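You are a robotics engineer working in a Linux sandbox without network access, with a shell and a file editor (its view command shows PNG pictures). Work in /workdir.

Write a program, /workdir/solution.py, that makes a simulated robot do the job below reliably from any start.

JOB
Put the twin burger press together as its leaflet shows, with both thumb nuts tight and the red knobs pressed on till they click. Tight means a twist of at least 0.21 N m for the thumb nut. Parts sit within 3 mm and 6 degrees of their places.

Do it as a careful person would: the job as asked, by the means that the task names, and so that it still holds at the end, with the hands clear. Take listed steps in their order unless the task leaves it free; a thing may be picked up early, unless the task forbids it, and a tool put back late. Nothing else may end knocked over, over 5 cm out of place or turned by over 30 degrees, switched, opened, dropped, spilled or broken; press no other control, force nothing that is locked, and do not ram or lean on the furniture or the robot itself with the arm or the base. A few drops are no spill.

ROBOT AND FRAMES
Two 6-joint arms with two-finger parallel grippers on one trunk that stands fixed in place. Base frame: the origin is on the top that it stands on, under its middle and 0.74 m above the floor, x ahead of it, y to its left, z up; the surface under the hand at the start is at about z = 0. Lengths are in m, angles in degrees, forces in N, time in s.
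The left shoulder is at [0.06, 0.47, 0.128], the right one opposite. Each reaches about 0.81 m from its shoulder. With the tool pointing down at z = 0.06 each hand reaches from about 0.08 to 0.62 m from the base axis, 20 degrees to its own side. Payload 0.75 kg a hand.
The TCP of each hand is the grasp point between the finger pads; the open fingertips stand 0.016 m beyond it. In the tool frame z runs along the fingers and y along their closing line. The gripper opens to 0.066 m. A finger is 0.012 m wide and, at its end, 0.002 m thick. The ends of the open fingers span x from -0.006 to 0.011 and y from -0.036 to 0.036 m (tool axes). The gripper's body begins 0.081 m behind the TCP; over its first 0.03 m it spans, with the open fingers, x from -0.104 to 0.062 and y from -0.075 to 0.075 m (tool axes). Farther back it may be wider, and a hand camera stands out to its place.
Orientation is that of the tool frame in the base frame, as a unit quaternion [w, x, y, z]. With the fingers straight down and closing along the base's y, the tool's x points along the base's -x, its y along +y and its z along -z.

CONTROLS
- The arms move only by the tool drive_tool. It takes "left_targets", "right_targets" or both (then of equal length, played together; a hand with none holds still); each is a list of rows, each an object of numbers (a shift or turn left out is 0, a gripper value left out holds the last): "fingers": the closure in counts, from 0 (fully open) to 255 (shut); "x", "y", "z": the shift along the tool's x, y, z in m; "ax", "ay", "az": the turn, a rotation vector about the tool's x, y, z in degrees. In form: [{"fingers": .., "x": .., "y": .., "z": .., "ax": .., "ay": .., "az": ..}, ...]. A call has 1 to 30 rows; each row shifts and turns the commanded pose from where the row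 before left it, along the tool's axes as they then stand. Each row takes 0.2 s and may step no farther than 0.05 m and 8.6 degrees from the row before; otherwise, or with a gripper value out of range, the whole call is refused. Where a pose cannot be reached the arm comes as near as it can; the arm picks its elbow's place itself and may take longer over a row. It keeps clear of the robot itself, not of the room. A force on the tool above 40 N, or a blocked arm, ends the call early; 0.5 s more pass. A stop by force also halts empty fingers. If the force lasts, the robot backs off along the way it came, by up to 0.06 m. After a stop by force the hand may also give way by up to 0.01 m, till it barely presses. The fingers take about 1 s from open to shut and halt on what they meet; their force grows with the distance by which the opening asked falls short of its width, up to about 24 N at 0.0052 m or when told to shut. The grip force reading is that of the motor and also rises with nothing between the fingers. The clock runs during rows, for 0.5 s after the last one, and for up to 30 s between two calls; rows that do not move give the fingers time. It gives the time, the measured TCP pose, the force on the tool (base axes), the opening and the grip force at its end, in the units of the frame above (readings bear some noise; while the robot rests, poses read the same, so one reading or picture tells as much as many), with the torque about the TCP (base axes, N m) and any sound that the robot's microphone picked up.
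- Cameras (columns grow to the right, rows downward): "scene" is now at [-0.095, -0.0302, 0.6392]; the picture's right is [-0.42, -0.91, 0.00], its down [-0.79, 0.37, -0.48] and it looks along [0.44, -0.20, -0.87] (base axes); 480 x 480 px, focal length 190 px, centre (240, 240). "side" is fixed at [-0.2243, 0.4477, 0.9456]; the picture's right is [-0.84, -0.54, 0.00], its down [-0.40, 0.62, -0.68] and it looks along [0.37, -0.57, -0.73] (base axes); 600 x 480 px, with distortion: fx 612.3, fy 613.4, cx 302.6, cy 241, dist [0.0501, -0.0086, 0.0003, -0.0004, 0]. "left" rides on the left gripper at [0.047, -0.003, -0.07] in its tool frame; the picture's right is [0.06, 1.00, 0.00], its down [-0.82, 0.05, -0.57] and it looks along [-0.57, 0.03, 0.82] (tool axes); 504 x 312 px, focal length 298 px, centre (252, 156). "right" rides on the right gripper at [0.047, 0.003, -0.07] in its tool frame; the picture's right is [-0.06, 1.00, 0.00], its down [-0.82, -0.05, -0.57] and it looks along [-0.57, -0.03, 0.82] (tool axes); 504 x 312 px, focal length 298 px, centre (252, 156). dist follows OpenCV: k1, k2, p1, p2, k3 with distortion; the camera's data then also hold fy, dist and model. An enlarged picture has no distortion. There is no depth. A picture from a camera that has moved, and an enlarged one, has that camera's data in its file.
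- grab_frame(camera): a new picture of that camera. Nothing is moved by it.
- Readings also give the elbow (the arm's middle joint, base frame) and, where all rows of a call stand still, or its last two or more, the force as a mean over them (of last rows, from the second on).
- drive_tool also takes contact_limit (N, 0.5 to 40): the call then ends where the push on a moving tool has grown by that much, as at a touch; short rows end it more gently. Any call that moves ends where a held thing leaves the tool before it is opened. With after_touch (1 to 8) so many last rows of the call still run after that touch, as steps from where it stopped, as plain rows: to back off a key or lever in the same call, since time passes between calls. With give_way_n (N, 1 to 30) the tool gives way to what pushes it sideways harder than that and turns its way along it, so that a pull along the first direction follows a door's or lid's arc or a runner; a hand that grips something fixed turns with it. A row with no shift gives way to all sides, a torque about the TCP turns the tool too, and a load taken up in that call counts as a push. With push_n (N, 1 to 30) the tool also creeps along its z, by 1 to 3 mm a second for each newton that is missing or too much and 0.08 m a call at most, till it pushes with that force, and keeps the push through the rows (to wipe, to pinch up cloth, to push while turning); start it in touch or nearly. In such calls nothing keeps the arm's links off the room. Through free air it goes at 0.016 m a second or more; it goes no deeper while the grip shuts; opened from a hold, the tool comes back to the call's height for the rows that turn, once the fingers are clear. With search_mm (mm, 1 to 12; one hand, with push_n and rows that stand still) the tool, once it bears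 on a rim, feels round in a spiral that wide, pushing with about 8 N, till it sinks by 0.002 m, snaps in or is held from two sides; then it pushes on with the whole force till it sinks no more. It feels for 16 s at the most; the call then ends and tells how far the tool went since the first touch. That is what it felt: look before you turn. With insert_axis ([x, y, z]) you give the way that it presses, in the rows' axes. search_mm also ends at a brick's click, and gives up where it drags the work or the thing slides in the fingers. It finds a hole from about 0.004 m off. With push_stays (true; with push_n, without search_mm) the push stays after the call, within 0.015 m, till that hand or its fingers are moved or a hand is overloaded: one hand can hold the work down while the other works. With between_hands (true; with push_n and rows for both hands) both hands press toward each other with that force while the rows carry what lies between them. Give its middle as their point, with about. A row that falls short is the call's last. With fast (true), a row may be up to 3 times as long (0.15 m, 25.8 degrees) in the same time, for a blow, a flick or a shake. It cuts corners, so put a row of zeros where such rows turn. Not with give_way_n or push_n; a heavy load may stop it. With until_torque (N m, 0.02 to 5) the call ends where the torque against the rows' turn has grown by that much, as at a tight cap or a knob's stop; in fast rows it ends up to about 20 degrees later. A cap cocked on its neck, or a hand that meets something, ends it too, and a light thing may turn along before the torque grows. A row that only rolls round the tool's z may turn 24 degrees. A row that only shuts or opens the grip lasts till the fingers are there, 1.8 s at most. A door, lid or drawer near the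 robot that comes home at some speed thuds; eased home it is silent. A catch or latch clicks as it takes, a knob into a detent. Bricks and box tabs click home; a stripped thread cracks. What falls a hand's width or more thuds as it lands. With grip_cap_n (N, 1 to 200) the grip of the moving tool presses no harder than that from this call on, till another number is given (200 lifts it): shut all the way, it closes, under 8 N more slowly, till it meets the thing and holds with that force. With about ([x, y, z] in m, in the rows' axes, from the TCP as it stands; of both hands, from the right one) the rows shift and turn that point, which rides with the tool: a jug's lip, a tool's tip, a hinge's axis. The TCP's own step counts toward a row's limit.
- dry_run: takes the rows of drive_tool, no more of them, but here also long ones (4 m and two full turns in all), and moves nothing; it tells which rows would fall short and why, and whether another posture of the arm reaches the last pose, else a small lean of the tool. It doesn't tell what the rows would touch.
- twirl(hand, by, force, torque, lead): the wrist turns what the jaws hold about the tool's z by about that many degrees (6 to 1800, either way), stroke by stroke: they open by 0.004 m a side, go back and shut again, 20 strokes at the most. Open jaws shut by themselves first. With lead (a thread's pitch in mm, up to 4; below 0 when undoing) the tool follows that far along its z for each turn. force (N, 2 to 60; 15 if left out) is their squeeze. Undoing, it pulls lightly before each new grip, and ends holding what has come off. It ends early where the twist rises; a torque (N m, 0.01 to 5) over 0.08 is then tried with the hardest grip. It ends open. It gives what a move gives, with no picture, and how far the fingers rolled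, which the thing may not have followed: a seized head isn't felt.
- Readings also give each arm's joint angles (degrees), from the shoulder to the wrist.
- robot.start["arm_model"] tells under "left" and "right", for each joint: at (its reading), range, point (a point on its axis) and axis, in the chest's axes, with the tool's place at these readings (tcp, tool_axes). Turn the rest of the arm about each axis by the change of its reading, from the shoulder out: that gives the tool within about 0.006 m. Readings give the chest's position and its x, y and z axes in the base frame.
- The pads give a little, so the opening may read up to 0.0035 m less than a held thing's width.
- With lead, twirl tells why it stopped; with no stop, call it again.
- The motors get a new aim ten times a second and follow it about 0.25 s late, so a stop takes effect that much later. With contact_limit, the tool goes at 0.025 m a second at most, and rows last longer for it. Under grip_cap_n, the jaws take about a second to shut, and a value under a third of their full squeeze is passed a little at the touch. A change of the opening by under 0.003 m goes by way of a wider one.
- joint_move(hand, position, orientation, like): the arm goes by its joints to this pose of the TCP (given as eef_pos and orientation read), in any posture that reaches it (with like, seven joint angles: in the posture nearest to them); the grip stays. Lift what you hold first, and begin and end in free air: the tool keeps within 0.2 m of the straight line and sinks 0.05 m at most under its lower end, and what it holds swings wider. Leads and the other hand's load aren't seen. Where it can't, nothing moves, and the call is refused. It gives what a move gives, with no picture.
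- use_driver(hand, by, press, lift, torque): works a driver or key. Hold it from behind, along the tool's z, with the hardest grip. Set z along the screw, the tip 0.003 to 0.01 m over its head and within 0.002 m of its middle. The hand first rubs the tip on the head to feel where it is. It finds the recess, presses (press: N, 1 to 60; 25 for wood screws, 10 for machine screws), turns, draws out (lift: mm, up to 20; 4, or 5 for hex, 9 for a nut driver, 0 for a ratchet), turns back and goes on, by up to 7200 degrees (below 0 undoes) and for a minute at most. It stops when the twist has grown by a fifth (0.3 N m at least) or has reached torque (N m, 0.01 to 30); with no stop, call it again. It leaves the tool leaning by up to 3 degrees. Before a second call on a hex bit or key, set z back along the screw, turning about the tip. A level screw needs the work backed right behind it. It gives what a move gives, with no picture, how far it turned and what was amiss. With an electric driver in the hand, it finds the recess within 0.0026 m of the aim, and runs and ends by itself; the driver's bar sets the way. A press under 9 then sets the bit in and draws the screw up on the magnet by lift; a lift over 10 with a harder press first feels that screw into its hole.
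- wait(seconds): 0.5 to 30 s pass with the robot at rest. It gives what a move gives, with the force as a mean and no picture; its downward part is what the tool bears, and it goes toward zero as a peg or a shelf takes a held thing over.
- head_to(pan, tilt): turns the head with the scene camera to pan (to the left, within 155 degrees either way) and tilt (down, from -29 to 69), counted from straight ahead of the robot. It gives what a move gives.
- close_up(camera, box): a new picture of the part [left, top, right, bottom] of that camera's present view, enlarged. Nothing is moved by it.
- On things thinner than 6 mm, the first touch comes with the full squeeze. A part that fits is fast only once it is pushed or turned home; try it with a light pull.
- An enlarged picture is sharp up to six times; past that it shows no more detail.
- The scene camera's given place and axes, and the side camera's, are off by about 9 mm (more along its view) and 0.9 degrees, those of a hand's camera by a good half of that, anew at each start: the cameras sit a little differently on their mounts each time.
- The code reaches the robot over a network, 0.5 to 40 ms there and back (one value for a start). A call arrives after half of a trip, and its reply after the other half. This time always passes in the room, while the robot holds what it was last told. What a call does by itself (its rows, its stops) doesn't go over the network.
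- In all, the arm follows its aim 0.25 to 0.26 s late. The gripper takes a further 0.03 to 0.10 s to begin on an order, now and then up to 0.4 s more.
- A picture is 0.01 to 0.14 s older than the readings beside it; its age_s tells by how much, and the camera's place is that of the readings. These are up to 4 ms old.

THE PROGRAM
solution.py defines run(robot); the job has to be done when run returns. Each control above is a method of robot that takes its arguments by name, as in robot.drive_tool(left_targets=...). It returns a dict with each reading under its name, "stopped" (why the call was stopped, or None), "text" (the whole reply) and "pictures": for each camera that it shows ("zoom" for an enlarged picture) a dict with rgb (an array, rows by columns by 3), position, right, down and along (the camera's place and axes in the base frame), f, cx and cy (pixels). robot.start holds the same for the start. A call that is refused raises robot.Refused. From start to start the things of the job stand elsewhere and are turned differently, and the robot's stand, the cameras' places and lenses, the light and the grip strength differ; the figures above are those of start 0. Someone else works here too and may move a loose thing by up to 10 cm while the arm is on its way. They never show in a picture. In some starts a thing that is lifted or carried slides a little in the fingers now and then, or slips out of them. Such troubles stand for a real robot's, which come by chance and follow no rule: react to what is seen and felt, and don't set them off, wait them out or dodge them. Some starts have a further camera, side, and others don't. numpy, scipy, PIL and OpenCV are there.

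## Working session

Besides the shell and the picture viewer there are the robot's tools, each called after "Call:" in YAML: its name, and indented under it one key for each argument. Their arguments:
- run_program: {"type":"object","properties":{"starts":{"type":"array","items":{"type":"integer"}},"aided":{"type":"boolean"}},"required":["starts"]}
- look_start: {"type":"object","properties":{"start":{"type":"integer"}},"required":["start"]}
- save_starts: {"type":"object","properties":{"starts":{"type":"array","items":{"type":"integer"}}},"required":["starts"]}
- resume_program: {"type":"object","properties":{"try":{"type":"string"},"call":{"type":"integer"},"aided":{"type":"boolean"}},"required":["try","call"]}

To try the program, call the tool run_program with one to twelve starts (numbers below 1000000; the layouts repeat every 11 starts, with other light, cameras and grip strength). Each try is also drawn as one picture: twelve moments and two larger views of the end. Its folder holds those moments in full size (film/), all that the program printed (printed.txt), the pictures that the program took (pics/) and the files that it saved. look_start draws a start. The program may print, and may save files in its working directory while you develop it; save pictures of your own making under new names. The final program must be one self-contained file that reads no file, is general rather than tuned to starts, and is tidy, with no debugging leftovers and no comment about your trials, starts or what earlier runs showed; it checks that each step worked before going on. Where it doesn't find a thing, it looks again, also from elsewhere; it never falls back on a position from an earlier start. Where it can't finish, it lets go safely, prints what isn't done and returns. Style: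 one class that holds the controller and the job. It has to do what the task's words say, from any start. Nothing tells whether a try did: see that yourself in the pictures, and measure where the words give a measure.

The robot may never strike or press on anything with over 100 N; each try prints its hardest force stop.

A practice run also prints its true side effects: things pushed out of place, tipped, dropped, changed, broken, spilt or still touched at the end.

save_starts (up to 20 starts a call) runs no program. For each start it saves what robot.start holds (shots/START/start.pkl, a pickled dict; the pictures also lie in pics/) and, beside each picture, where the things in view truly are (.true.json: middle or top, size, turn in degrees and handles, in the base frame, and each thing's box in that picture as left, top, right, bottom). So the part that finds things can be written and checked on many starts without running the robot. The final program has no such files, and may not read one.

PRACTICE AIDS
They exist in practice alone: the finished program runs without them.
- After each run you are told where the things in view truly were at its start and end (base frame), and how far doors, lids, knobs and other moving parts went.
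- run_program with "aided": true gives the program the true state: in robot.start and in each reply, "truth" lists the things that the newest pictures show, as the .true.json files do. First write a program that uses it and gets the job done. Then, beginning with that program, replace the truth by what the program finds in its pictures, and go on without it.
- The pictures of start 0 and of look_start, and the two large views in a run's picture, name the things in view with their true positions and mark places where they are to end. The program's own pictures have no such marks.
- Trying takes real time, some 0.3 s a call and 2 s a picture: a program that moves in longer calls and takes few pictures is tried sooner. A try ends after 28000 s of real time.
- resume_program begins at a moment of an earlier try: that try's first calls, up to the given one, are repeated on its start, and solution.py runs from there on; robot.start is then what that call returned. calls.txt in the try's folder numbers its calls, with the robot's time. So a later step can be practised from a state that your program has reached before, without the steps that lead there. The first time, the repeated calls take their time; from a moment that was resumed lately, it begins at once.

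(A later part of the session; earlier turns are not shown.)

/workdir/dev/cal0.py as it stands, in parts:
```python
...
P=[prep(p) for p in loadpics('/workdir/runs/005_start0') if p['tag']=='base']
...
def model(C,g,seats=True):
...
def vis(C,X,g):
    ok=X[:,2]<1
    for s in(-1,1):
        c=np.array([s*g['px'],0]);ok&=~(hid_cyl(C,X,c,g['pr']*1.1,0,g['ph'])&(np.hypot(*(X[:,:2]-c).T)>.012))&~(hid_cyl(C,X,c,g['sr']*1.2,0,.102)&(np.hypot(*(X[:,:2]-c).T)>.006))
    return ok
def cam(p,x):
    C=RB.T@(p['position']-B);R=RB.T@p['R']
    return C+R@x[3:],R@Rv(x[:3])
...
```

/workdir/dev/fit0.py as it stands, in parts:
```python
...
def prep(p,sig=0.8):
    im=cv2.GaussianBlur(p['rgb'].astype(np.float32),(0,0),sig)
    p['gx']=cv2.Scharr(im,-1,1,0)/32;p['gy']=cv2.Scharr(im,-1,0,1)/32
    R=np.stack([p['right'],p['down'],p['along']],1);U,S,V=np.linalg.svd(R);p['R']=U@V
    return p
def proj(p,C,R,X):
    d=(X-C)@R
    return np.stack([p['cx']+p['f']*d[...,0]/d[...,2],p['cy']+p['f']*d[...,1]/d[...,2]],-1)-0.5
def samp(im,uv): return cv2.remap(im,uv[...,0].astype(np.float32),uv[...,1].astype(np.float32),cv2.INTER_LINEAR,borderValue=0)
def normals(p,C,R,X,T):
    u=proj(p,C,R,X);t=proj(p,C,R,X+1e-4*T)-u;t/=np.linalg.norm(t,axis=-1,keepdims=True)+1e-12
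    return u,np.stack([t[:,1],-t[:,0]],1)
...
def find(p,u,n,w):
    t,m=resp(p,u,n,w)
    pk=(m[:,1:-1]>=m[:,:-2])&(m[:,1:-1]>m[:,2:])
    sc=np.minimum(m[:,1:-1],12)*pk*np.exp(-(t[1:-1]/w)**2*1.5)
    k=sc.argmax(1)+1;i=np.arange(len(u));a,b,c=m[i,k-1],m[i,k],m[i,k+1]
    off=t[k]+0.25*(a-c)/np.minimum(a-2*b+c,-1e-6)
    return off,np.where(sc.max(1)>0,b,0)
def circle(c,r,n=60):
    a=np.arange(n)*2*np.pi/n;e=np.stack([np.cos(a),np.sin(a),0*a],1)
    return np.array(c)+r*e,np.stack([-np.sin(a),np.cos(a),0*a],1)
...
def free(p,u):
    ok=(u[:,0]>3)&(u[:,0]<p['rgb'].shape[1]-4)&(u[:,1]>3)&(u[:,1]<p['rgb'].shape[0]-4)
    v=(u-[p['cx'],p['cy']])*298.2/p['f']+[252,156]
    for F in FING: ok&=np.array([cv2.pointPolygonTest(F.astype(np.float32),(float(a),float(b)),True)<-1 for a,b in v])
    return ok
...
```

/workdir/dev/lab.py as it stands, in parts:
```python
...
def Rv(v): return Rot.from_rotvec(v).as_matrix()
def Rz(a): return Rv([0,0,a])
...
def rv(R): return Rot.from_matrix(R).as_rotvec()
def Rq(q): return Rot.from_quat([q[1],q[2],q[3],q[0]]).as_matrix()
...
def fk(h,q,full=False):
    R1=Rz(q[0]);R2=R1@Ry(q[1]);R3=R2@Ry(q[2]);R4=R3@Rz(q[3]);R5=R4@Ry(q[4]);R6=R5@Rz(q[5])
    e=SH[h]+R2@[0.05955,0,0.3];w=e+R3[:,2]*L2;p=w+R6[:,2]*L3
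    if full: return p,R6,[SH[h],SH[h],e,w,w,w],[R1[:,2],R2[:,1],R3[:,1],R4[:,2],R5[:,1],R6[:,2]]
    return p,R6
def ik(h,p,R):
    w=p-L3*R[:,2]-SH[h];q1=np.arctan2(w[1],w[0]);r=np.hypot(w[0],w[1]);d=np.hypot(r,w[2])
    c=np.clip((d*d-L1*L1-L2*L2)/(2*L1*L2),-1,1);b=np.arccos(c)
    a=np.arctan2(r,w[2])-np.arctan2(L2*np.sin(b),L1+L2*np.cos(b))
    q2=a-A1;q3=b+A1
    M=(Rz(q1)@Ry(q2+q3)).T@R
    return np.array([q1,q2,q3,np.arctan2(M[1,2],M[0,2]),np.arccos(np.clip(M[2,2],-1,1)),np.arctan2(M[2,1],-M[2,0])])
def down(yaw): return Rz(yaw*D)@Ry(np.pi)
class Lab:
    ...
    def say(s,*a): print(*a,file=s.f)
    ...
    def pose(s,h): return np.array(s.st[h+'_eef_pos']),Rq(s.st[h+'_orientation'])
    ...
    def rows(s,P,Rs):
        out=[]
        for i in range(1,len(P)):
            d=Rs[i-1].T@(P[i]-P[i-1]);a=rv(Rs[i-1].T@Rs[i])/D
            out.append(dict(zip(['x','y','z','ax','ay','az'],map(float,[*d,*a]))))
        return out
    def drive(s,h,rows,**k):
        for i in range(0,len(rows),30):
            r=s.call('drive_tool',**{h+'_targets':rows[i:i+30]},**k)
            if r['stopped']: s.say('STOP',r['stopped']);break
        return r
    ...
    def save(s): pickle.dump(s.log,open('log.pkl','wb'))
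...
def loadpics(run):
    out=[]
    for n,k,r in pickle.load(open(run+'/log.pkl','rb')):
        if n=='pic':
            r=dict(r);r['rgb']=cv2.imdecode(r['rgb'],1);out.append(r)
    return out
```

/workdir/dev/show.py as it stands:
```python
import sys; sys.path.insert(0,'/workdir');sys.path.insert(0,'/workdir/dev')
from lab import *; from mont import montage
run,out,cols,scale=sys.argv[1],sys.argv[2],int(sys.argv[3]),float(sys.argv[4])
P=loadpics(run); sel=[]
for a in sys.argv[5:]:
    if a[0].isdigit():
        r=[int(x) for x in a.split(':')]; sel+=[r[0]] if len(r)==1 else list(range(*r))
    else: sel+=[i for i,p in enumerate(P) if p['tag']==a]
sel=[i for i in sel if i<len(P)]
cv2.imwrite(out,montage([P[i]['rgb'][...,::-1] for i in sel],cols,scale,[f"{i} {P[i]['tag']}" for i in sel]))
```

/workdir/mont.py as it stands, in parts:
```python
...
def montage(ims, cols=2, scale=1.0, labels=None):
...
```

View /workdir/tmp/a.png

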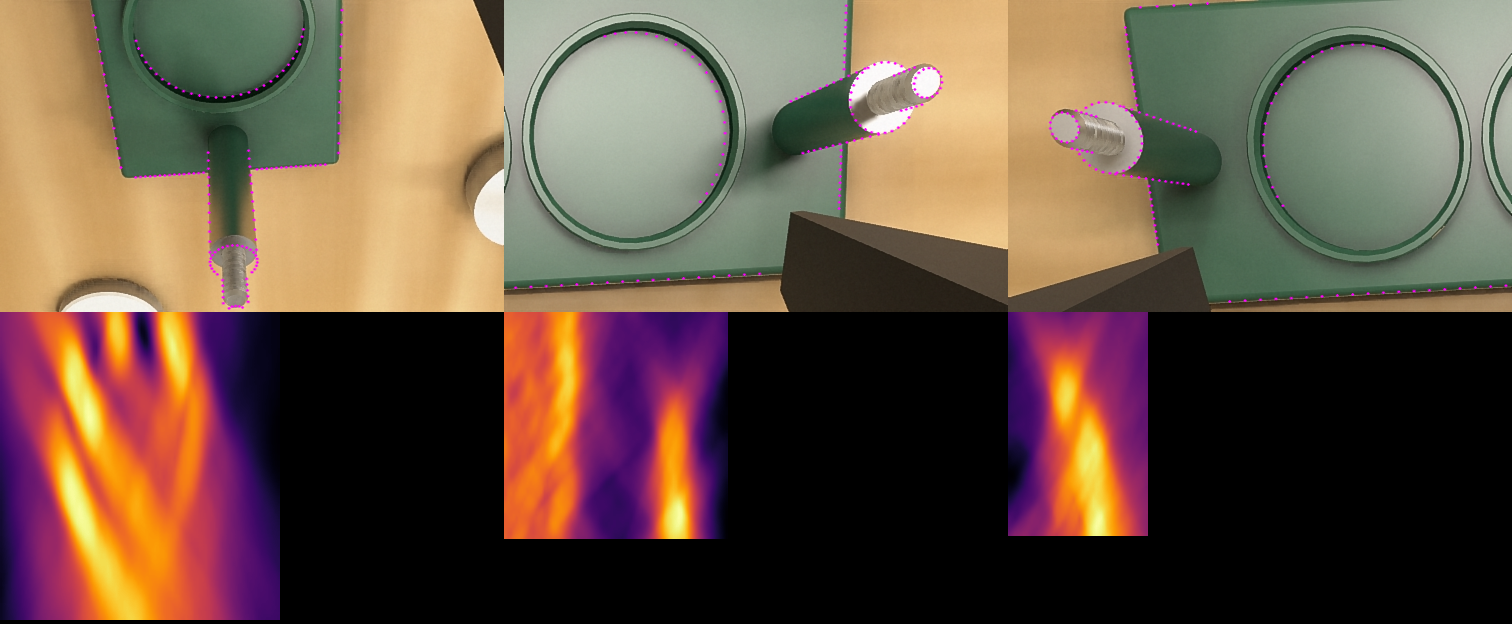

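```bash
cd /workdir/dev; cat > cal2.py <<'EOF'
from cal0 import *
import cal0, warnings; warnings.simplefilter('ignore')
G=dict(h=.014,re=.0015,px=.088,pr=.008,ph=.0765,sr=.004,st=.003,seat=.036,sin=.0306,sh=.016)
_,xs=pickle.load(open('/workdir/tmp/cal1.pkl','rb'))
def lin(p,x,w,keys=()):
    C,R=cam(p,x);X,T=model(C,G);u,n=normals(p,C,R,X,T);ok=vis(C,X,G)&free(p,np.nan_to_num(u));X,u,n=X[ok],u[ok],n[ok]
    off,m=find(p,u,n,w*(.5 if p['f']<300 else 1));k=m>2.5
    J=np.stack([((proj(p,*cam(p,x+1e-5*e),X)-u)*n).sum(1)/1e-5 for e in np.eye(6)]+[np.clip(((proj(p,C,R,model(C,{**G,a:G[a]+1e-6})[0][ok])-u)*n).sum(1)/1e-6,-2e4,2e4) for a in keys],1)
    return J[k],off[k]
def rob(A,b,s,reg=100):
    d=np.zeros(A.shape[1])
    for it in range(15):
        r=b-A@d;W=1/(1+(r/s)**2);d=np.linalg.solve(A.T@(A*W[:,None])+np.eye(len(d))*reg,A.T@(W*b))
    return d,r
def gn(ps,x,ws):
    for w in ws:
        L=[lin(p,x,w) for p in ps];d,r=rob(np.concatenate([l[0] for l in L]),np.concatenate([l[1] for l in L]),max(.4,w/8));x=x+d
    return x,np.mean(np.abs(r)<.6),np.median(abs(r))
rng=np.random.default_rng(0)
for rnd in range(3):
    for k in range(15):
        out=[]
        for t in range(5):
            x=xs[k].copy()
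            if t:
                a=rng.normal(0,1*D,3)*[1,1,.3];x[:3]+=a;x[3:]+=-np.cross(a,[0,-.07,.24])+[0,0,rng.normal(0,.003)]
            out.append(gn(P[3*k:3*k+3],x,[14,10,8,6,4,3,2,2]))
        xs[k],q,m=max(out,key=lambda o:o[1])
        if rnd==2: print(k,(xs[k,:3]/D).round(2),(xs[k,3:]*1e3).round(1),round(q,2),round(m,2))
    keys=[k for k in G if k!='sh']
    for w in(5,4,3,3,2,2):
        A=[];b=[]
        for i,p in enumerate(P):
            J,o=lin(p,xs[i//3],w,keys);M=np.zeros((len(o),90+len(keys)));M[:,i//3*6:i//3*6+6]=J[:,:6];M[:,90:]=J[:,6:];A.append(M);b.append(o)
        d,r=rob(np.concatenate(A),np.concatenate(b),.4);xs+=d[:90].reshape(-1,6)
        for k,v in zip(keys,d[90:]): G[k]+=v
    print({k:round(float(v)*1e3,2) for k,v in G.items()},np.median(abs(r)))
pickle.dump((G,xs),open('/workdir/tmp/cal2.pkl','wb'))
ims=[]
def acc(c,rs,zs):
    A=np.zeros((len(zs),len(rs)))
    for i,p in enumerate(P):
        if i%3==0: continue
        C,R=cam(p,xs[i//3])
        for s in(-1,1):
            E,T=circle([0,0,0],1,72);X0=E*rs.mean()+[s*c,0,zs.mean()];u,n=normals(p,C,R,X0,T);ok=free(p,u)&vis(C,X0,G)
            if not ok.any(): continue
            X=E[ok][None,None]*rs[None,:,None,None]+zs[:,None,None,None]*np.array([0,0,1])+[s*c,0,0]
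            u=proj(p,C,R,X).reshape(-1,ok.sum(),2);g=samp(p['gx'],u)*n[ok,:1]+samp(p['gy'],u)*n[ok,1:]
            A+=np.minimum(np.linalg.norm(g,axis=-1),10).sum(1).reshape(A.shape)
    return A
from scipy.ndimage import maximum_filter
for c,rs,zs in[(G['seat'],np.arange(.028,.038,.0001),np.arange(.011,.023,.0001)),(G['px'],np.arange(.002,.010,.0001),np.arange(.072,.084,.0001)),(G['px'],np.arange(.001,.006,.0001),np.arange(.097,.105,.0001))]:
    A=acc(c,rs,zs);pk=np.argwhere((A==maximum_filter(A,7))&(A>.7*A.max()));print([(round(rs[j]*1e3,1),round(zs[i]*1e3,1),round(A[i,j]/A.max(),2)) for i,j in pk])
    A=(A-A.min())/np.ptp(A);ims.append(cv2.applyColorMap(cv2.resize((A[::-1]*255).astype(np.uint8),None,fx=2.8,fy=2.8),cv2.COLORMAP_INFERNO))
cv2.imwrite('/workdir/tmp/a.png',montage(ims,3))
EOF
time python3 cal2.py | sed 's/np.float64//g'
```

```text
{'h': 17.18, 're': 3.6, 'px': 88.06, 'pr': 8.01, 'ph': 79.95, 'sr': 3.96, 'st': 3.01, 'seat': 36.01, 'sin': 30.57, 'sh': 16.0} 0.16056081392156496
{'h': 17.18, 're': 3.6, 'px': 88.06, 'pr': 8.01, 'ph': 79.95, 'sr': 3.96, 'st': 3.01, 'seat': 36.01, 'sin': 30.57, 'sh': 16.0} 0.1607274104918695
0 [ 1.34 -0.07  0.37] [-1.1  7.3 -6.7] 0.96 0.11
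1 [ 1.26 -0.21  0.61] [-1.1  7.2 -6.5] 0.99 0.11
2 [0.86 1.06 1.21] [ 0.2  5.6 -7.8] 0.93 0.17
3 [-0.63  1.38  1.37] [ 1.9  4.4 -7.5] 0.98 0.19
4 [-1.78  0.67  0.88] [ 3.8  4.2 -6.2] 0.98 0.15
5 [-1.88 -0.27  0.18] [ 4.9  5.5 -4.9] 0.98 0.09
6 [-0.57  1.27  1.54] [ 1.8  4.1 -7.4] 0.98 0.12
7 [ 0.79 -0.97 -0.27] [-0.2  9.  -4.7] 0.92 0.17
8 [-0.23 -1.29 -0.53] [ 2.5  9.1 -4.2] 0.89 0.22
9 [ 1.02 -1.03 -0.01] [-1.4  6.6 -5.1] 0.96 0.1
10 [1.45 0.86 0.5 ] [-1.2  8.6 -7.6] 0.92 0.23
11 [1.38 0.13 0.  ] [-1.4  7.2 -6.6] 0.93 0.12
12 [1.   0.65 1.12] [ 0.8  6.1 -8. ] 0.91 0.18
13 [0.52 1.64 0.81] [-1.   4.9 -7.9] 0.96 0.18
14 [ 1.39 -0.07  0.41] [-1.   7.  -6.5] 0.95 0.1
{'h': 17.06, 're': 3.48, 'px': 88.15, 'pr': 8.02, 'ph': 79.92, 'sr': 3.96, 'st': 3.0, 'seat': 36.05, 'sin': 30.58, 'sh': 16.0} 0.1515403771016994
[((32.4), (13.2), (0.85)), ((31.9), (14.2), (0.84)), ((34.0), (14.9), (0.77)), ((30.7), (16.4), (0.95)), ((32.8), (16.6), (0.75)), ((30.6), (17.3), (0.94)), ((34.9), (19.3), (0.78)), ((31.1), (19.7), (0.93)), ((30.7), (21.6), (0.96)), ((34.2), (22.2), (1.0)), ((32.2), (22.8), (0.95))]
[((8.0), (79.9), (1.0)), ((4.0), (80.7), (0.82)), ((4.1), (83.1), (0.72))]
[((4.4), (97.6), (0.77)), ((4.3), (98.8), (0.83)), ((4.0), (100.7), (1.0)), ((3.0), (102.3), (1.0))]
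real	0m38.233s
user	0m36.847s
sys	0m0.718s
```

View /workdir/tmp/a.png

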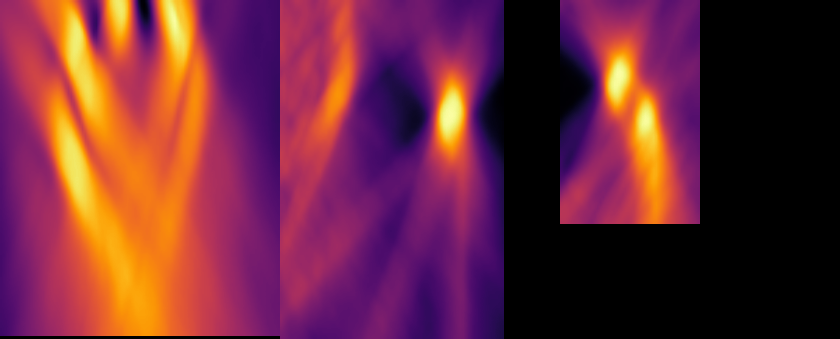

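```bash
cd /workdir/dev; cat > cal3.py <<'EOF'
from cal0 import *
np.set_printoptions(suppress=True,linewidth=150)
G,xs=pickle.load(open('/workdir/tmp/cal2.pkl','rb'))
obs=[]
ms=[]
for k in range(15):
    p=P[3*k];st=p['st'];t,R=np.array(st['right_eef_pos']),Rq(st['right_orientation'])
    ms.append(np.r_[R.T@(p['position']-t),rv(R.T@p['R'])])
m=np.mean(ms,0);print(m,np.std(ms,0));Mt,MR=m[:3],Rv(m[3:]);print(MR)
for k in range(15):
    p=P[3*k];R=p['R']@MR.T;t=p['position']-R@Mt;q=ik('right',t,R)
    obs.append((q,p['position']+p['R']@xs[k,3:],p['R']@Rv(xs[k,:3])))
def pred(q,z):
    t,R=fk('right',q+z[:6]);C=t+R@(Mt+z[6:9]);Rc=R@Rv(z[9:12])@MR
    return C,Rc
def F(z,raw=False):
    r=[]
    for q,C,R in obs:
        c,Rc=pred(q,z);Rb=Rz(z[14]);C=B+Rb@(C-B)+[z[12],z[13],0];R=Rb@R
        a=rv(Rc@R.T);e=c-C+np.cross(a,B+[0,0,.03]-C)
        r.append(np.r_[e/.0003,a/(.15*D)] if not raw else np.r_[e*1e3,a/D])
    if raw: return np.array(r)
    return np.r_[np.ravel(r),z[:6]/(2*D),z[6:9]/.005,z[9:12]/(.5*D),z[12:14]/.0003,z[14]/(.3*D)]
r=least_squares(F,np.zeros(15),x_scale=.01,loss='soft_l1');z=r.x
print((z[:6]/D).round(2),(z[6:9]*1e3).round(1),(z[9:12]/D).round(2),z[12:]);print(F(z,True).round(2))
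EOF
python3 cal3.py; cd ..; python3 dev/show.py runs/005_start0 tmp/a.png 4 0.9 fingers
```

```text
[ 0.04663761  0.0027186  -0.06983779 -0.467935   -0.49836821  1.57361788] [0.00080598 0.00089923 0.00023701 0.00118803 0.00134405 0.00093235]
[[-0.05926486 -0.81691539 -0.57370456]
 [ 0.99824162 -0.04783197 -0.03501101]
 [ 0.00115961 -0.57477069  0.8183137 ]]
[-0.86 -0.09  0.11  1.45  0.82 -0.46] [-1.7  1.3 -8.6] [-0.25 -0.31 -0.04] [-0.00006228 -0.00003494 -0.00261576]
[[-0.11 -0.01  0.06  0.01  0.15  0.01]
 [-0.04  0.28  0.24  0.04  0.26  0.01]
 [-0.02 -0.05 -0.21  0.03 -0.06  0.02]
 [ 0.    0.25 -0.55  0.05 -0.03 -0.02]
 [ 0.   -0.04 -0.2  -0.04  0.01 -0.02]
 [ 0.11 -0.01  0.24 -0.04 -0.08  0.01]
 [-0.    0.01 -0.16  0.   -0.04 -0.06]
 [-0.01  0.11  0.3  -0.05  0.02 -0.01]
 [-0.02 -0.27 -0.15 -0.08  0.06  0.01]
 [-0.27  0.06 -0.06  0.03  0.14  0.06]
 [-0.06 -0.32  0.15 -0.03 -0.16  0.01]
 [ 0.13 -0.13  0.19 -0.09  0.   -0.07]
 [ 0.19  0.06 -0.15  0.09 -0.04  0.05]
 [-0.1  -0.06 -0.15  0.16  0.07 -0.05]
 [ 0.12  0.05  0.4   0.02  0.12  0.02]]
```

View /workdir/tmp/a.png

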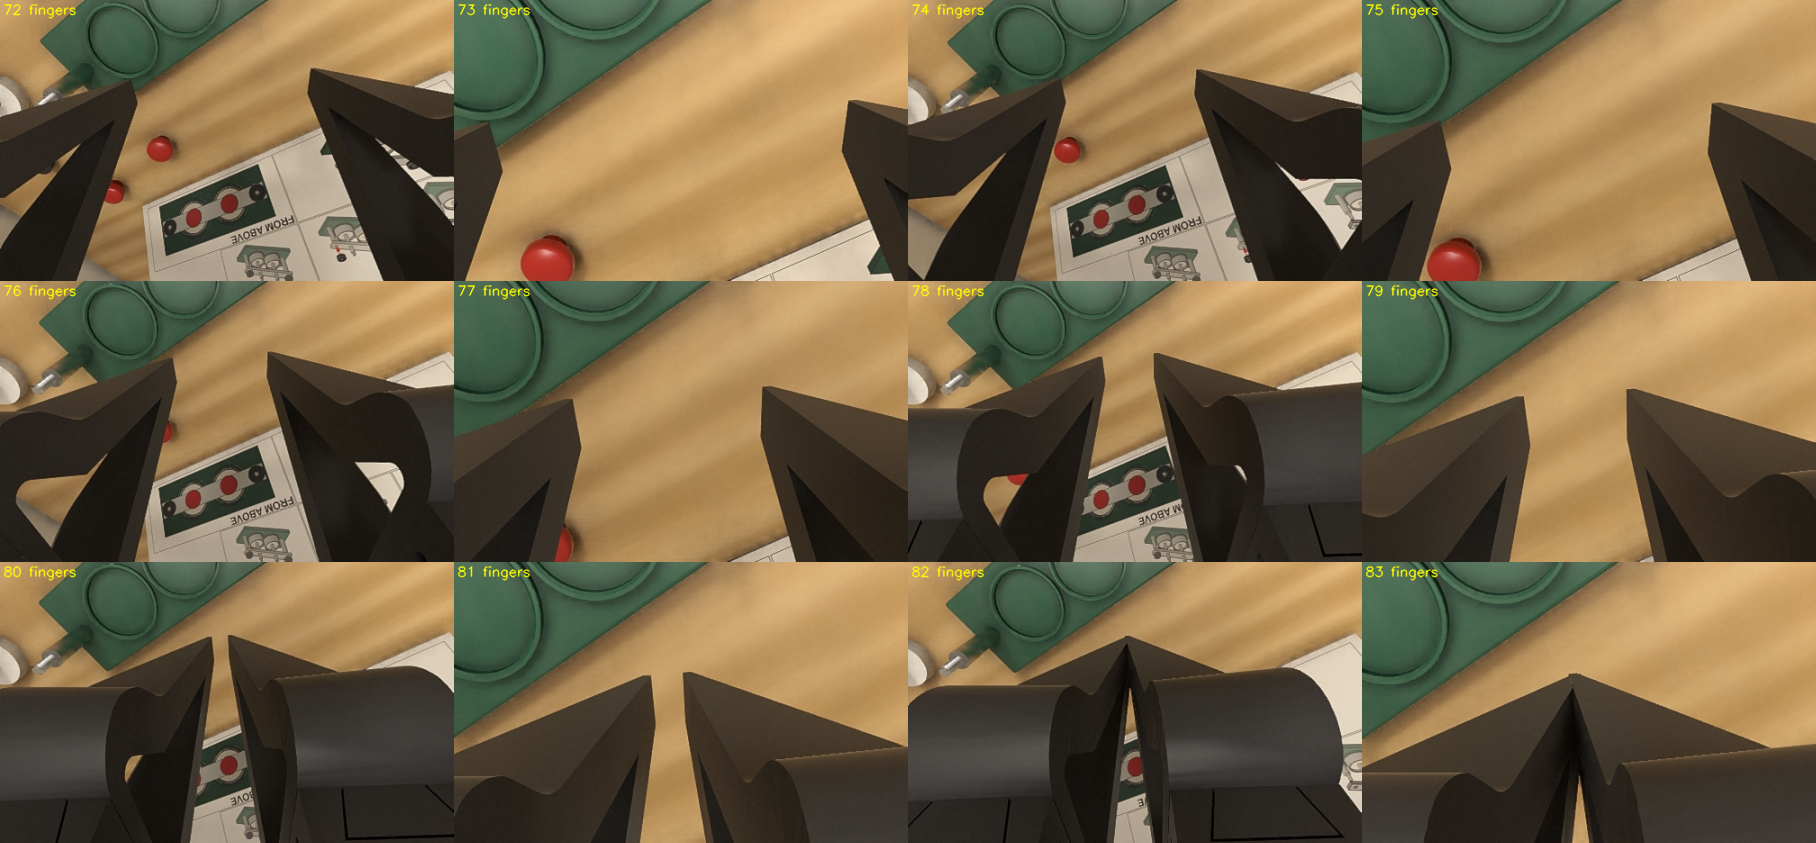

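```bash
cd /workdir/dev; cat > t.py <<'EOF'
from fit0 import *
np.set_printoptions(suppress=True,linewidth=150)
P=[prep(p) for p in loadpics('/workdir/runs/005_start0') if p['cam']=='right' and p['f']<300]
for p in P[:32:2]:
    st=p['st'];t,R=np.array(st['right_eef_pos']),Rq(st['right_orientation']);q=np.delete(st['right_joint angles'],2)
    print(q,(R.T@(p['position']-t)*1e3).round(1),(rv(R.T@p['R'])/D).round(2),((p['position']-t-R@[.047,.003,-.07])*1e3).round(1))
for s in range(6):
    d=pickle.load(open(f'/workdir/shots/{s}/start.pkl','rb'))
    for h in('right','left'):
        p=prep(d['pictures'][h]);t,R=np.array(d[h+'_eef_pos']),Rq(d[h+'_orientation'])
        print(s,h,(R.T@(p['position']-t)*1e3).round(1),(rv(R.T@p['R'])/D).round(2))
ims=[]
for s in range(10):
    d=pickle.load(open(f'/workdir/shots/{s}/start.pkl','rb'))
    for h in('right','left'): ims.append(d['pictures'][h]['rgb'][...,::-1])
cv2.imwrite('/workdir/tmp/a.png',montage(ims,5,.7))
EOF
python3 t.py
```

```text
[ 61.  -11.3 107.1  -0.4  84.1  60.9] [ 46.    3.3 -69.8] [-26.78 -28.48  90.24] [ 1.   0.3 -0.2]
[ 52.9 -14.3 113.1   0.3  83.6   7.7] [ 45.9   1.9 -69.8] [-26.7  -28.46  90.17] [ 1.5  0.  -0.2]
[ 41.5  -6.  102.    0.   83.6 -93.7] [ 47.7   1.7 -69.6] [-26.8  -28.5   90.23] [ 1.4  0.5 -0.4]
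[ 46.9  -7.2 114.4  -0.1  74.  -43.6] [ 46.9   1.4 -69.8] [-26.77 -28.5   90.14] [ 1.6  0.1 -0.2]
[ 57.7   4.1  90.3   0.   85.8 147.3] [ 47.6   3.9 -69.8] [-26.94 -28.59  90.19] [ 0.9  0.6 -0.2]
[39.5  8.9 86.2 13.2 99.7 39.5] [ 46.2   3.4 -70.2] [-26.78 -28.69  90.22] [ 0.8  0.4 -0.1]
[ 52.4 -22.9 117.    3.8  79.6  17.2] [ 45.9   2.3 -69.8] [-26.8  -28.49  90.19] [ 1.3  0.1 -0.2]
[ 60.5  -9.7 107.2  -0.2  83.9  59.6] [ 46.    3.3 -69.9] [-26.81 -28.62  90.16] [ 1.   0.3 -0.1]
[ 18.7 -32.3 135.1  -0.2  76.8 -71.3] [ 46.8   1.7 -69.8] [-26.74 -28.53  90.07] [ 1.3  0.2 -0.2]
[  4.4 -10.5 131.    0.2  59.3  24.5] [ 46.5   3.8 -69.7] [-26.84 -28.55  90.03] [ 0.7  0.6 -0.3]
[ 13.4  -2.8 128.3  -5.4  39.9  16.6] [ 46.2   3.1 -69.6] [-26.79 -28.5   90.11] [ 0.9  0.1 -0.1]
[ 79.6  -8.3 128.6  -0.5  58.9  -9.9] [ 46.9   1.5 -70.1] [-26.92 -28.46  90.15] [1.5 0.1 0.1]
[65.5 36.9 67.2 -2.1 58.   6. ] [ 46.6   2.1 -69.8] [-26.79 -28.54  90.16] [ 1.   0.  -0.1]
[53.3  7.6 84.9  0.1 86.8 82.6] [ 46.6   3.8 -70. ] [-26.98 -28.6   90.16] [0.7 0.5 0. ]
[53.3  7.7 84.9  0.  86.8 82.6] [ 46.2   4.  -69.9] [-26.82 -28.6   90.13] [ 1.2  0.4 -0.1]
[53.3  7.7 84.9  0.  86.7 82.6] [ 46.5   4.1 -69.9] [-26.77 -28.65  90.13] [ 1.   0.7 -0.1]
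0 right [ 46.2   3.  -69.6] [-26.89 -28.56  90.2 ]
0 left [ 46.9  -3.  -70.7] [-27.98 -26.39  83.56]
1 right [ 48.7   2.5 -69.8] [-26.87 -28.48  90.23]
1 left [ 47.8  -2.8 -70.4] [-28.13 -26.61  83.66]
2 right [ 48.2   0.8 -69.9] [-26.9  -28.35  90.14]
2 left [ 47.4  -2.7 -70.7] [-28.08 -26.32  83.6 ]
3 right [ 47.5   0.8 -69.8] [-26.84 -28.43  90.16]
3 left [ 47.5  -3.1 -71. ] [-28.01 -26.43  83.55]
4 right [ 45.6   3.5 -69.9] [-27.03 -28.54  90.22]
4 left [ 47.4  -2.8 -70.5] [-28.19 -26.47  83.63]
5 right [ 48.9   1.8 -70.3] [-26.85 -28.42  90.24]
5 left [ 47.6  -3.  -70.7] [-28.15 -26.34  83.66]
```

View /workdir/tmp/a.png

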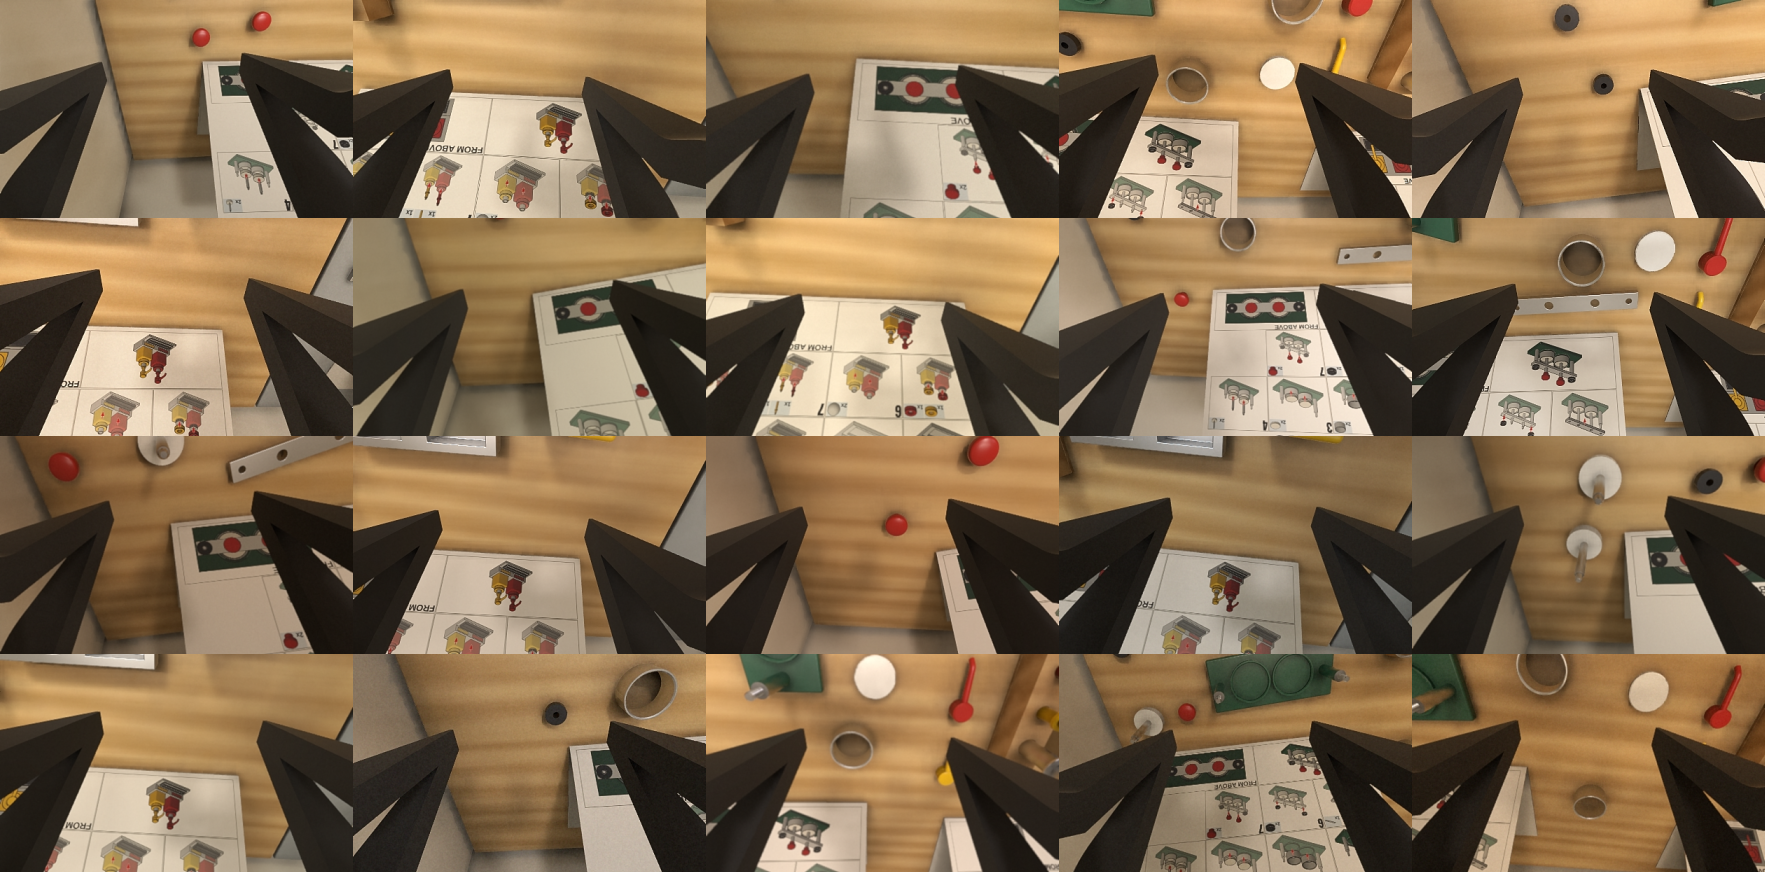

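```bash
cd /workdir; cat > solution.py <<'EOF'
import sys; sys.path.insert(0,'/workdir/dev')
from lab import *
np.set_printoptions(suppress=True,linewidth=200)
def run(robot):
    s=Lab(robot);h='right'
    cmd=ik(h,*s.pose(h));rec=[]
    def to(q,n=1,still=0):
        nonlocal cmd
        T=[fk(h,cmd+(q-cmd)*u) for u in np.arange(n+1)/n]
        r=s.drive(h,s.rows([t[0] for t in T],[t[1] for t in T])+[{}]*still);cmd=q.copy()
        rec.append((cmd.copy(),ik(h,*s.pose(h)),s.q(h),r[h+'_contact_force'],r.get(h+'_mean force'),r['clock']))
    try:
        for p,yaw in [([.3,-.25,.15],20),([.33,-.02,.13],50)]:
            q=ik(h,np.array(p),down(yaw));to(q,16,2)
            a=0
            for st in [.2]*8+[-.2]*12+[.2]*10:
                a+=st;to(q+a*D*np.array([1,1,-1,1.5,1.5,1.5]),1,2)
            for k in range(3):
                for amp in (1.2,-1.0,.8,-.65,.5,-.35,.2,0):
                    pass
                qs=[cmd]+[q+k*.15*D+amp*D for amp in (1.0,1.0,-.8,-.8,.6,.6,-.45,-.45,.3,.3,-.15,-.15,0)]
                T=[fk(h,x) for x in qs];r=s.drive(h,s.rows([t[0] for t in T],[t[1] for t in T])+[{}]*2);cmd=qs[-1]
                rec.append((cmd.copy(),ik(h,*s.pose(h)),s.q(h),r[h+'_contact_force'],r.get(h+'_mean force'),r['clock']))
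            to(cmd,1,20);to(cmd,1,20)
        pickle.dump(rec,open('rec.pkl','wb'))
        for c,m,q,F,Fm,t in rec: s.say(t,((c-rec[0][0])/D).round(2),((c-m)/D).round(2),Fm)
    finally: s.save()
EOF
```

```text
(no output)
```

Call:
run_program:
  starts: [0,2,5]

```text
start 0: the program ran to its end; ended at 115 s after 72 calls; force stops 0; side effects: none; picture: runs/006_start0/film.png
truly, at the start (base frame, m): press base middle [0.265, -0.21, 0.051], turned -90.0 degrees; press bridge middle [0.089, -0.279, 0.005], turned -180.0 degrees; mould ring middle [0.319, 0.08, 0.016], turned -7.0 degrees; mould disc middle [0.33, -0.006, 0.005], turned 10.0 degrees; press plunger middle [0.136, -0.077, 0.047], turned 132.0 degrees; mould ring middle [0.159, 0.114, 0.016], turned -7.0 degrees; mould disc middle [0.109, -0.2, 0.005], turned -34.0 degrees; press plunger middle [0.235, -0.411, 0.047], turned -27.0 degrees; thumb nut middle [0.318, -0.45, 0.008], turned -168.0 degrees; push knob middle [0.382, -0.3, 0.013], turned -65.0 degrees; thumb nut middle [0.036, -0.345, 0.008], turned -17.0 degrees; push knob middle [0.403, -0.405, 0.013], turned 122.0 degrees; mustard jar middle [0.29, 0.565, 0.053], turned -93.0 degrees; pump stand middle [0.283, 0.41, 0.02], turned -90.0 degrees; sauce pump leaflet middle [0.599, 0.41, 0.133], turned -90.0 degrees; pump barrel middle [0.369, 0.265, 0.067], turned 90.0 degrees
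truly, at the end (base frame, m): press base middle [0.265, -0.21, 0.051], turned -90.0 degrees; press bridge middle [0.089, -0.279, 0.005], turned -180.0 degrees; mould ring middle [0.319, 0.08, 0.016], turned -7.0 degrees; mould disc middle [0.33, -0.006, 0.005], turned 10.0 degrees; press plunger middle [0.136, -0.077, 0.047], turned 132.0 degrees; mould ring middle [0.159, 0.114, 0.016], turned -7.0 degrees; mould disc middle [0.109, -0.2, 0.005], turned -34.0 degrees; press plunger middle [0.235, -0.411, 0.047], turned -27.0 degrees; thumb nut middle [0.318, -0.45, 0.008], turned -168.0 degrees; push knob middle [0.382, -0.3, 0.013], turned -65.0 degrees; thumb nut middle [0.036, -0.345, 0.008], turned -17.0 degrees; push knob middle [0.403, -0.405, 0.013], turned 122.0 degrees; mustard jar middle [0.29, 0.565, 0.053], turned -93.0 degrees; pump stand middle [0.283, 0.41, 0.02], turned -90.0 degrees; pump spout middle [0.259, 0.178, 0.011], turned -90.0 degrees; pump spout middle [0.369, 0.178, 0.011], turned -90.0 degrees

start 2: the program ran to its end; ended at 115 s after 72 calls; force stops 0; side effects: none; picture: runs/006_start2/film.png
truly, at the start (base frame, m): press base middle [0.34, -0.202, 0.051], turned 96.0 degrees; press bridge middle [0.037, -0.3, 0.005], turned 86.0 degrees; mould ring middle [0.149, -0.043, 0.016], turned -151.0 degrees; mould disc middle [0.224, -0.186, 0.005], turned -105.0 degrees; press plunger middle [0.16, -0.573, 0.047], turned -58.0 degrees; mould ring middle [0.22, 0.054, 0.016], turned -176.0 degrees; mould disc middle [0.394, 0.007, 0.005], turned -170.0 degrees; press plunger middle [0.165, -0.402, 0.047], turned 108.0 degrees; thumb nut middle [0.486, -0.439, 0.008], turned -6.0 degrees; push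 knob middle [0.2, -0.334, 0.013], turned -147.0 degrees; thumb nut middle [0.39, -0.478, 0.008], turned -165.0 degrees; push knob middle [0.326, -0.507, 0.013], turned 119.0 degrees; pump stand middle [0.333, 0.36, 0.02], turned -90.0 degrees; pump barrel middle [0.419, 0.215, 0.067], turned 90.0 degrees; pump barrel middle [0.371, 0.215, 0.067], turned 90.0 degrees; drip pan middle [0.216, 0.36, 0.008], turned -92.0 degrees
truly, at the end (base frame, m): press base middle [0.34, -0.202, 0.051], turned 96.0 degrees; press bridge middle [0.037, -0.3, 0.005], turned 86.0 degrees; mould ring middle [0.149, -0.043, 0.016], turned -151.0 degrees; mould disc middle [0.224, -0.186, 0.005], turned -105.0 degrees; press plunger middle [0.16, -0.573, 0.047], turned -58.0 degrees; mould ring middle [0.22, 0.054, 0.016], turned -176.0 degrees; mould disc middle [0.394, 0.007, 0.005], turned -170.0 degrees; press plunger middle [0.165, -0.402, 0.047], turned 108.0 degrees; thumb nut middle [0.486, -0.439, 0.008], turned -6.0 degrees; push knob middle [0.2, -0.334, 0.013], turned -147.0 degrees; thumb nut middle [0.39, -0.478, 0.008], turned -165.0 degrees; push knob middle [0.326, -0.507, 0.013], turned 119.0 degrees; pump spout middle [0.309, 0.128, 0.011], turned -90.0 degrees; pump spout middle [0.419, 0.128, 0.011], turned -90.0 degrees; pump stand middle [0.333, 0.36, 0.02], turned -90.0 degrees; valve ball middle [0.217, 0.167, 0.019], turned 90.0 degrees

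start 5: the program ran to its end; ended at 117 s after 72 calls; force stops 0; side effects: none; picture: runs/006_start5/film.png
truly, at the start (base frame, m): press base middle [0.223, -0.216, 0.051], turned -5.0 degrees; press bridge middle [0.408, -0.284, 0.005], turned -75.0 degrees; mould ring middle [0.074, -0.094, 0.016], turned 93.0 degrees; mould disc middle [0.195, 0.071, 0.005], turned 80.0 degrees; press plunger middle [0.148, -0.379, 0.047], turned -83.0 degrees; mould ring middle [0.24, -0.064, 0.016], turned -153.0 degrees; mould disc middle [0.396, -0.114, 0.005], turned 85.0 degrees; press plunger middle [0.387, -0.47, 0.047], turned 87.0 degrees; thumb nut middle [0.234, -0.309, 0.008], turned 92.0 degrees; push knob middle [0.195, -0.507, 0.013], turned -141.0 degrees; thumb nut middle [0.255, -0.419, 0.008], turned 137.0 degrees; push knob middle [0.405, -0.585, 0.013], turned -40.0 degrees; mustard jar middle [0.34, 0.515, 0.053], turned -93.0 degrees; pump stand middle [0.333, 0.36, 0.02], turned -90.0 degrees; ketchup jar middle [0.24, 0.515, 0.053], turned -86.0 degrees; pump barrel middle [0.419, 0.215, 0.067], turned 90.0 degrees
truly, at the end (base frame, m): press base middle [0.223, -0.216, 0.051], turned -5.0 degrees; press bridge middle [0.408, -0.284, 0.005], turned -75.0 degrees; mould ring middle [0.074, -0.094, 0.016], turned 93.0 degrees; mould disc middle [0.195, 0.071, 0.005], turned 80.0 degrees; press plunger middle [0.148, -0.379, 0.047], turned -83.0 degrees; mould ring middle [0.24, -0.064, 0.016], turned -153.0 degrees; mould disc middle [0.396, -0.114, 0.005], turned 85.0 degrees; press plunger middle [0.387, -0.47, 0.047], turned 87.0 degrees; thumb nut middle [0.234, -0.309, 0.008], turned 92.0 degrees; push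 knob middle [0.195, -0.507, 0.013], turned -141.0 degrees; thumb nut middle [0.255, -0.419, 0.008], turned 137.0 degrees; push knob middle [0.405, -0.585, 0.013], turned -40.0 degrees; mustard jar middle [0.34, 0.515, 0.053], turned -93.0 degrees; pump spout middle [0.309, 0.128, 0.011], turned -90.0 degrees; pump spout middle [0.419, 0.128, 0.011], turned -90.0 degrees; pump stand middle [0.333, 0.36, 0.02], turned -90.0 degrees
```

```bash
cd /workdir; ls -d runs/*; d=$(ls -d runs/* | tail -1); cat $d/log.txt | cut -d']' -f2- | head -72
```

```text
runs/002_start1
runs/003_start0
runs/004_start0
runs/005_start0
runs/006_start0
runs/006_start2
runs/006_start5
 [-0.03 -1.29  0.3   0.52 -0.15 -0.03] [3.02, 2.3, 0.67]
 [-0.2  -1.05  0.04  0.81  0.17 -0.09] [2.68, 2.01, 0.18]
 [-0.13 -0.87 -0.12  0.87  0.32 -0.42] [1.52, 0.73, -0.46]
 [-0.29 -0.56 -0.37  1.    0.12 -0.32] [-0.08, -0.19, -1.55]
 [-0.28 -0.42 -0.45  0.89  0.19 -0.57] [-0.17, -0.31, -1.62]
 [-0.34 -0.23 -0.46  1.09 -0.03 -0.39] [-0.87, -1.55, -1.4]
 [-0.17 -0.04 -0.35  0.63 -0.09 -0.27] [-1.34, -1.75, -1.39]
 [-0.17  0.18 -0.53  0.82  0.24 -0.14] [-1.54, -1.65, -1.01]
 [-0.09  0.27 -0.28  0.65 -0.04 -0.21] [-1.92, -2.0, -1.19]
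 [-0.25  0.15 -0.12  0.48 -0.19 -0.48] [-0.69, -1.01, 0.09]
 [-0.57 -0.09  0.14  0.65 -0.27 -0.56] [-0.23, -0.02, 0.59]
 [-0.43 -0.22  0.2   0.4  -0.25 -0.54] [0.81, 1.23, 1.43]
 [-0.35 -0.44  0.39  0.54 -0.53 -0.31] [1.03, 1.1, 0.67]
 [-0.24 -0.64  0.34  0.28 -0.33 -0.44] [1.44, 1.77, 0.7]
 [-0.4  -0.83  0.3   0.44 -0.14 -0.57] [1.96, 2.37, 1.01]
 [-0.51 -0.98  0.42  0.7  -0.22 -0.71] [1.75, 1.85, 0.28]
 [-0.38 -1.11  0.51  0.41 -0.49 -0.68] [1.68, 2.47, 0.83]
 [-0.43 -1.3   0.33  0.41 -0.18 -0.56] [2.6, 2.82, 0.52]
 [-0.42 -1.38  0.43  0.51 -0.33 -0.76] [2.35, 2.87, 0.59]
 [-0.5  -1.27  0.31  0.57 -0.29 -0.49] [1.91, 2.57, 0.86]
 [-0.41 -1.26  0.27  0.63 -0.22 -0.61] [2.81, 2.67, 0.75]
 [-0.3  -1.04  0.05  0.93  0.08 -0.37] [2.61, 1.5, -0.09]
 [-0.16 -0.85 -0.1   0.93  0.1   0.07] [1.18, 1.1, -0.69]
 [-0.24 -0.62 -0.3   0.97  0.4  -0.3 ] [0.82, 0.3, -0.82]
 [-0.28 -0.44 -0.46  0.77  0.15 -0.58] [-0.1, -0.37, -1.09]
 [-0.31 -0.23 -0.44  1.04 -0.04 -0.49] [-1.35, -1.5, -1.55]
 [-0.26 -0.04 -0.35  0.74 -0.06 -0.29] [-2.12, -1.53, -1.13]
 [-0.3   0.17 -0.43  0.93  0.18 -0.55] [-0.85, -1.17, -0.89]
 [-0.19  0.38 -0.52  0.71  0.   -0.21] [-2.29, -2.04, -1.52]
 [-0.11  0.49 -0.5   0.94  0.08  0.01] [-1.67, -2.33, -1.21]
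 [-0.15  0.55 -0.54  0.76  0.12 -0.29] [-2.16, -2.52, -1.36]
 [-0.43 -0.41 -0.09  0.57 -0.12 -0.42] [0.4, 0.74, 0.0]
 [-0.39 -0.31 -0.01  0.69 -0.11 -0.73] [0.81, 0.79, 0.16]
 [-0.32 -0.25 -0.1   0.74  0.01 -0.63] [-0.23, -0.5, -0.35]
 [-0.4  -0.23 -0.04  0.8   0.03 -0.72] [-0.35, -0.59, -0.57]
 [-0.41 -0.31  0.17  0.64 -0.13 -0.69] [-0.22, -0.32, -0.35]
 [ 0.01  0.05 -0.38  0.73 -0.03 -0.46] [-3.12, -5.05, -1.56]
 [-0.01 -0.03 -0.2   0.67 -0.14 -0.22] [-2.87, -5.3, -1.36]
 [-0.1   0.12 -0.28  0.97  0.09  0.15] [-1.81, -3.03, -0.66]
 [-0.13  0.06 -0.38  1.01  0.17  0.22] [-3.04, -4.95, -1.5]
 [-0.08  0.04 -0.42  1.04  0.15 -0.03] [-2.7, -4.76, -1.27]
 [-0.04 -0.19 -0.06  0.91 -0.08  0.15] [-3.12, -5.31, -1.67]
 [-0.04 -0.27  0.24  0.94 -0.37  0.26] [-2.71, -4.98, -1.09]
 [-0.02 -0.19  0.25  0.93 -0.37 -0.04] [-2.47, -4.4, -1.33]
 [ 0.    0.04 -0.1   0.9  -0.    0.08] [-1.71, -3.64, -0.87]
 [-0.19 -0.3   0.26  0.54 -0.4  -0.2 ] [-0.93, -1.37, 0.02]
 [-0.43 -0.57  0.56  0.81 -0.72 -0.55] [-2.04, -3.51, -0.73]
 [-0.36 -0.67  0.45  0.54 -0.42 -0.16] [1.06, 2.07, 1.09]
 [-0.37 -0.88  0.29  0.66 -0.36 -0.27] [1.74, 3.29, 1.25]
 [-0.37 -1.07  0.31  0.75 -0.34 -0.38] [0.29, 0.7, 0.29]
 [-0.4  -1.24  0.43  0.66 -0.32 -0.51] [2.22, 3.25, 1.23]
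 [-0.41 -1.43  0.64  0.69 -0.57 -0.26] [1.16, 2.85, 0.58]
 [-0.42 -1.65  0.87  0.8  -0.89 -0.38] [0.53, 1.17, 0.55]
 [-0.33 -1.73  0.59  0.61 -0.47 -0.4 ] [2.41, 4.15, 0.8]
 [-0.42 -1.95  0.38  0.73 -0.34 -0.61] [3.04, 5.21, 1.06]
 [-0.52 -2.12  0.62  0.85 -0.71 -0.31] [0.67, 1.47, -0.39]
 [-0.37 -2.26  0.54  0.59 -0.52 -0.42] [2.47, 4.06, 0.23]
 [-0.17 -2.06  0.36  0.89 -0.23 -0.12] [2.56, 3.8, -0.11]
 [-0.02 -1.86  0.21  0.87 -0.47  0.15] [-0.16, -1.36, -1.49]
 [-0.18 -1.56 -0.13  1.22 -0.04  0.23] [1.54, 2.34, -0.12]
 [-0.11 -1.31 -0.35  1.13  0.07 -0.1 ] [-1.17, -2.58, -1.73]
 [-0.07 -1.11 -0.48  1.01  0.29  0.06] [-0.77, -1.35, -1.36]
 [-0.1  -1.01 -0.    0.95 -0.3   0.14] [-1.91, -3.73, -1.14]
 [-0.13 -0.77 -0.18  1.01 -0.19 -0.29] [-1.77, -3.19, -1.19]
 [-0.13 -0.65 -0.22  1.05  0.07 -0.03] [-1.01, -2.42, -1.09]
 [-0.08 -0.46  0.06  0.96 -0.25  0.12] [-1.85, -3.71, -1.0]
 [-0.1  -0.32 -0.01  1.02 -0.13 -0.32] [-2.27, -4.28, -1.14]
 [-0.36 -1.36  0.3   1.07 -0.22 -0.18] [2.22, 3.74, 0.89]
 [-0.26 -1.26  0.17  0.7  -0.09 -0.22] [1.59, 2.62, 1.08]
 [-0.2  -1.1   0.65  0.6  -0.24 -0.15] [0.7, 1.33, 0.61]
 [-0.28 -1.15  0.64  0.78 -0.31 -0.23] [0.69, 0.91, 0.4]
 [-0.27 -1.11  0.51  0.78 -0.22 -0.22] [0.4, 0.53, 0.26]
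```

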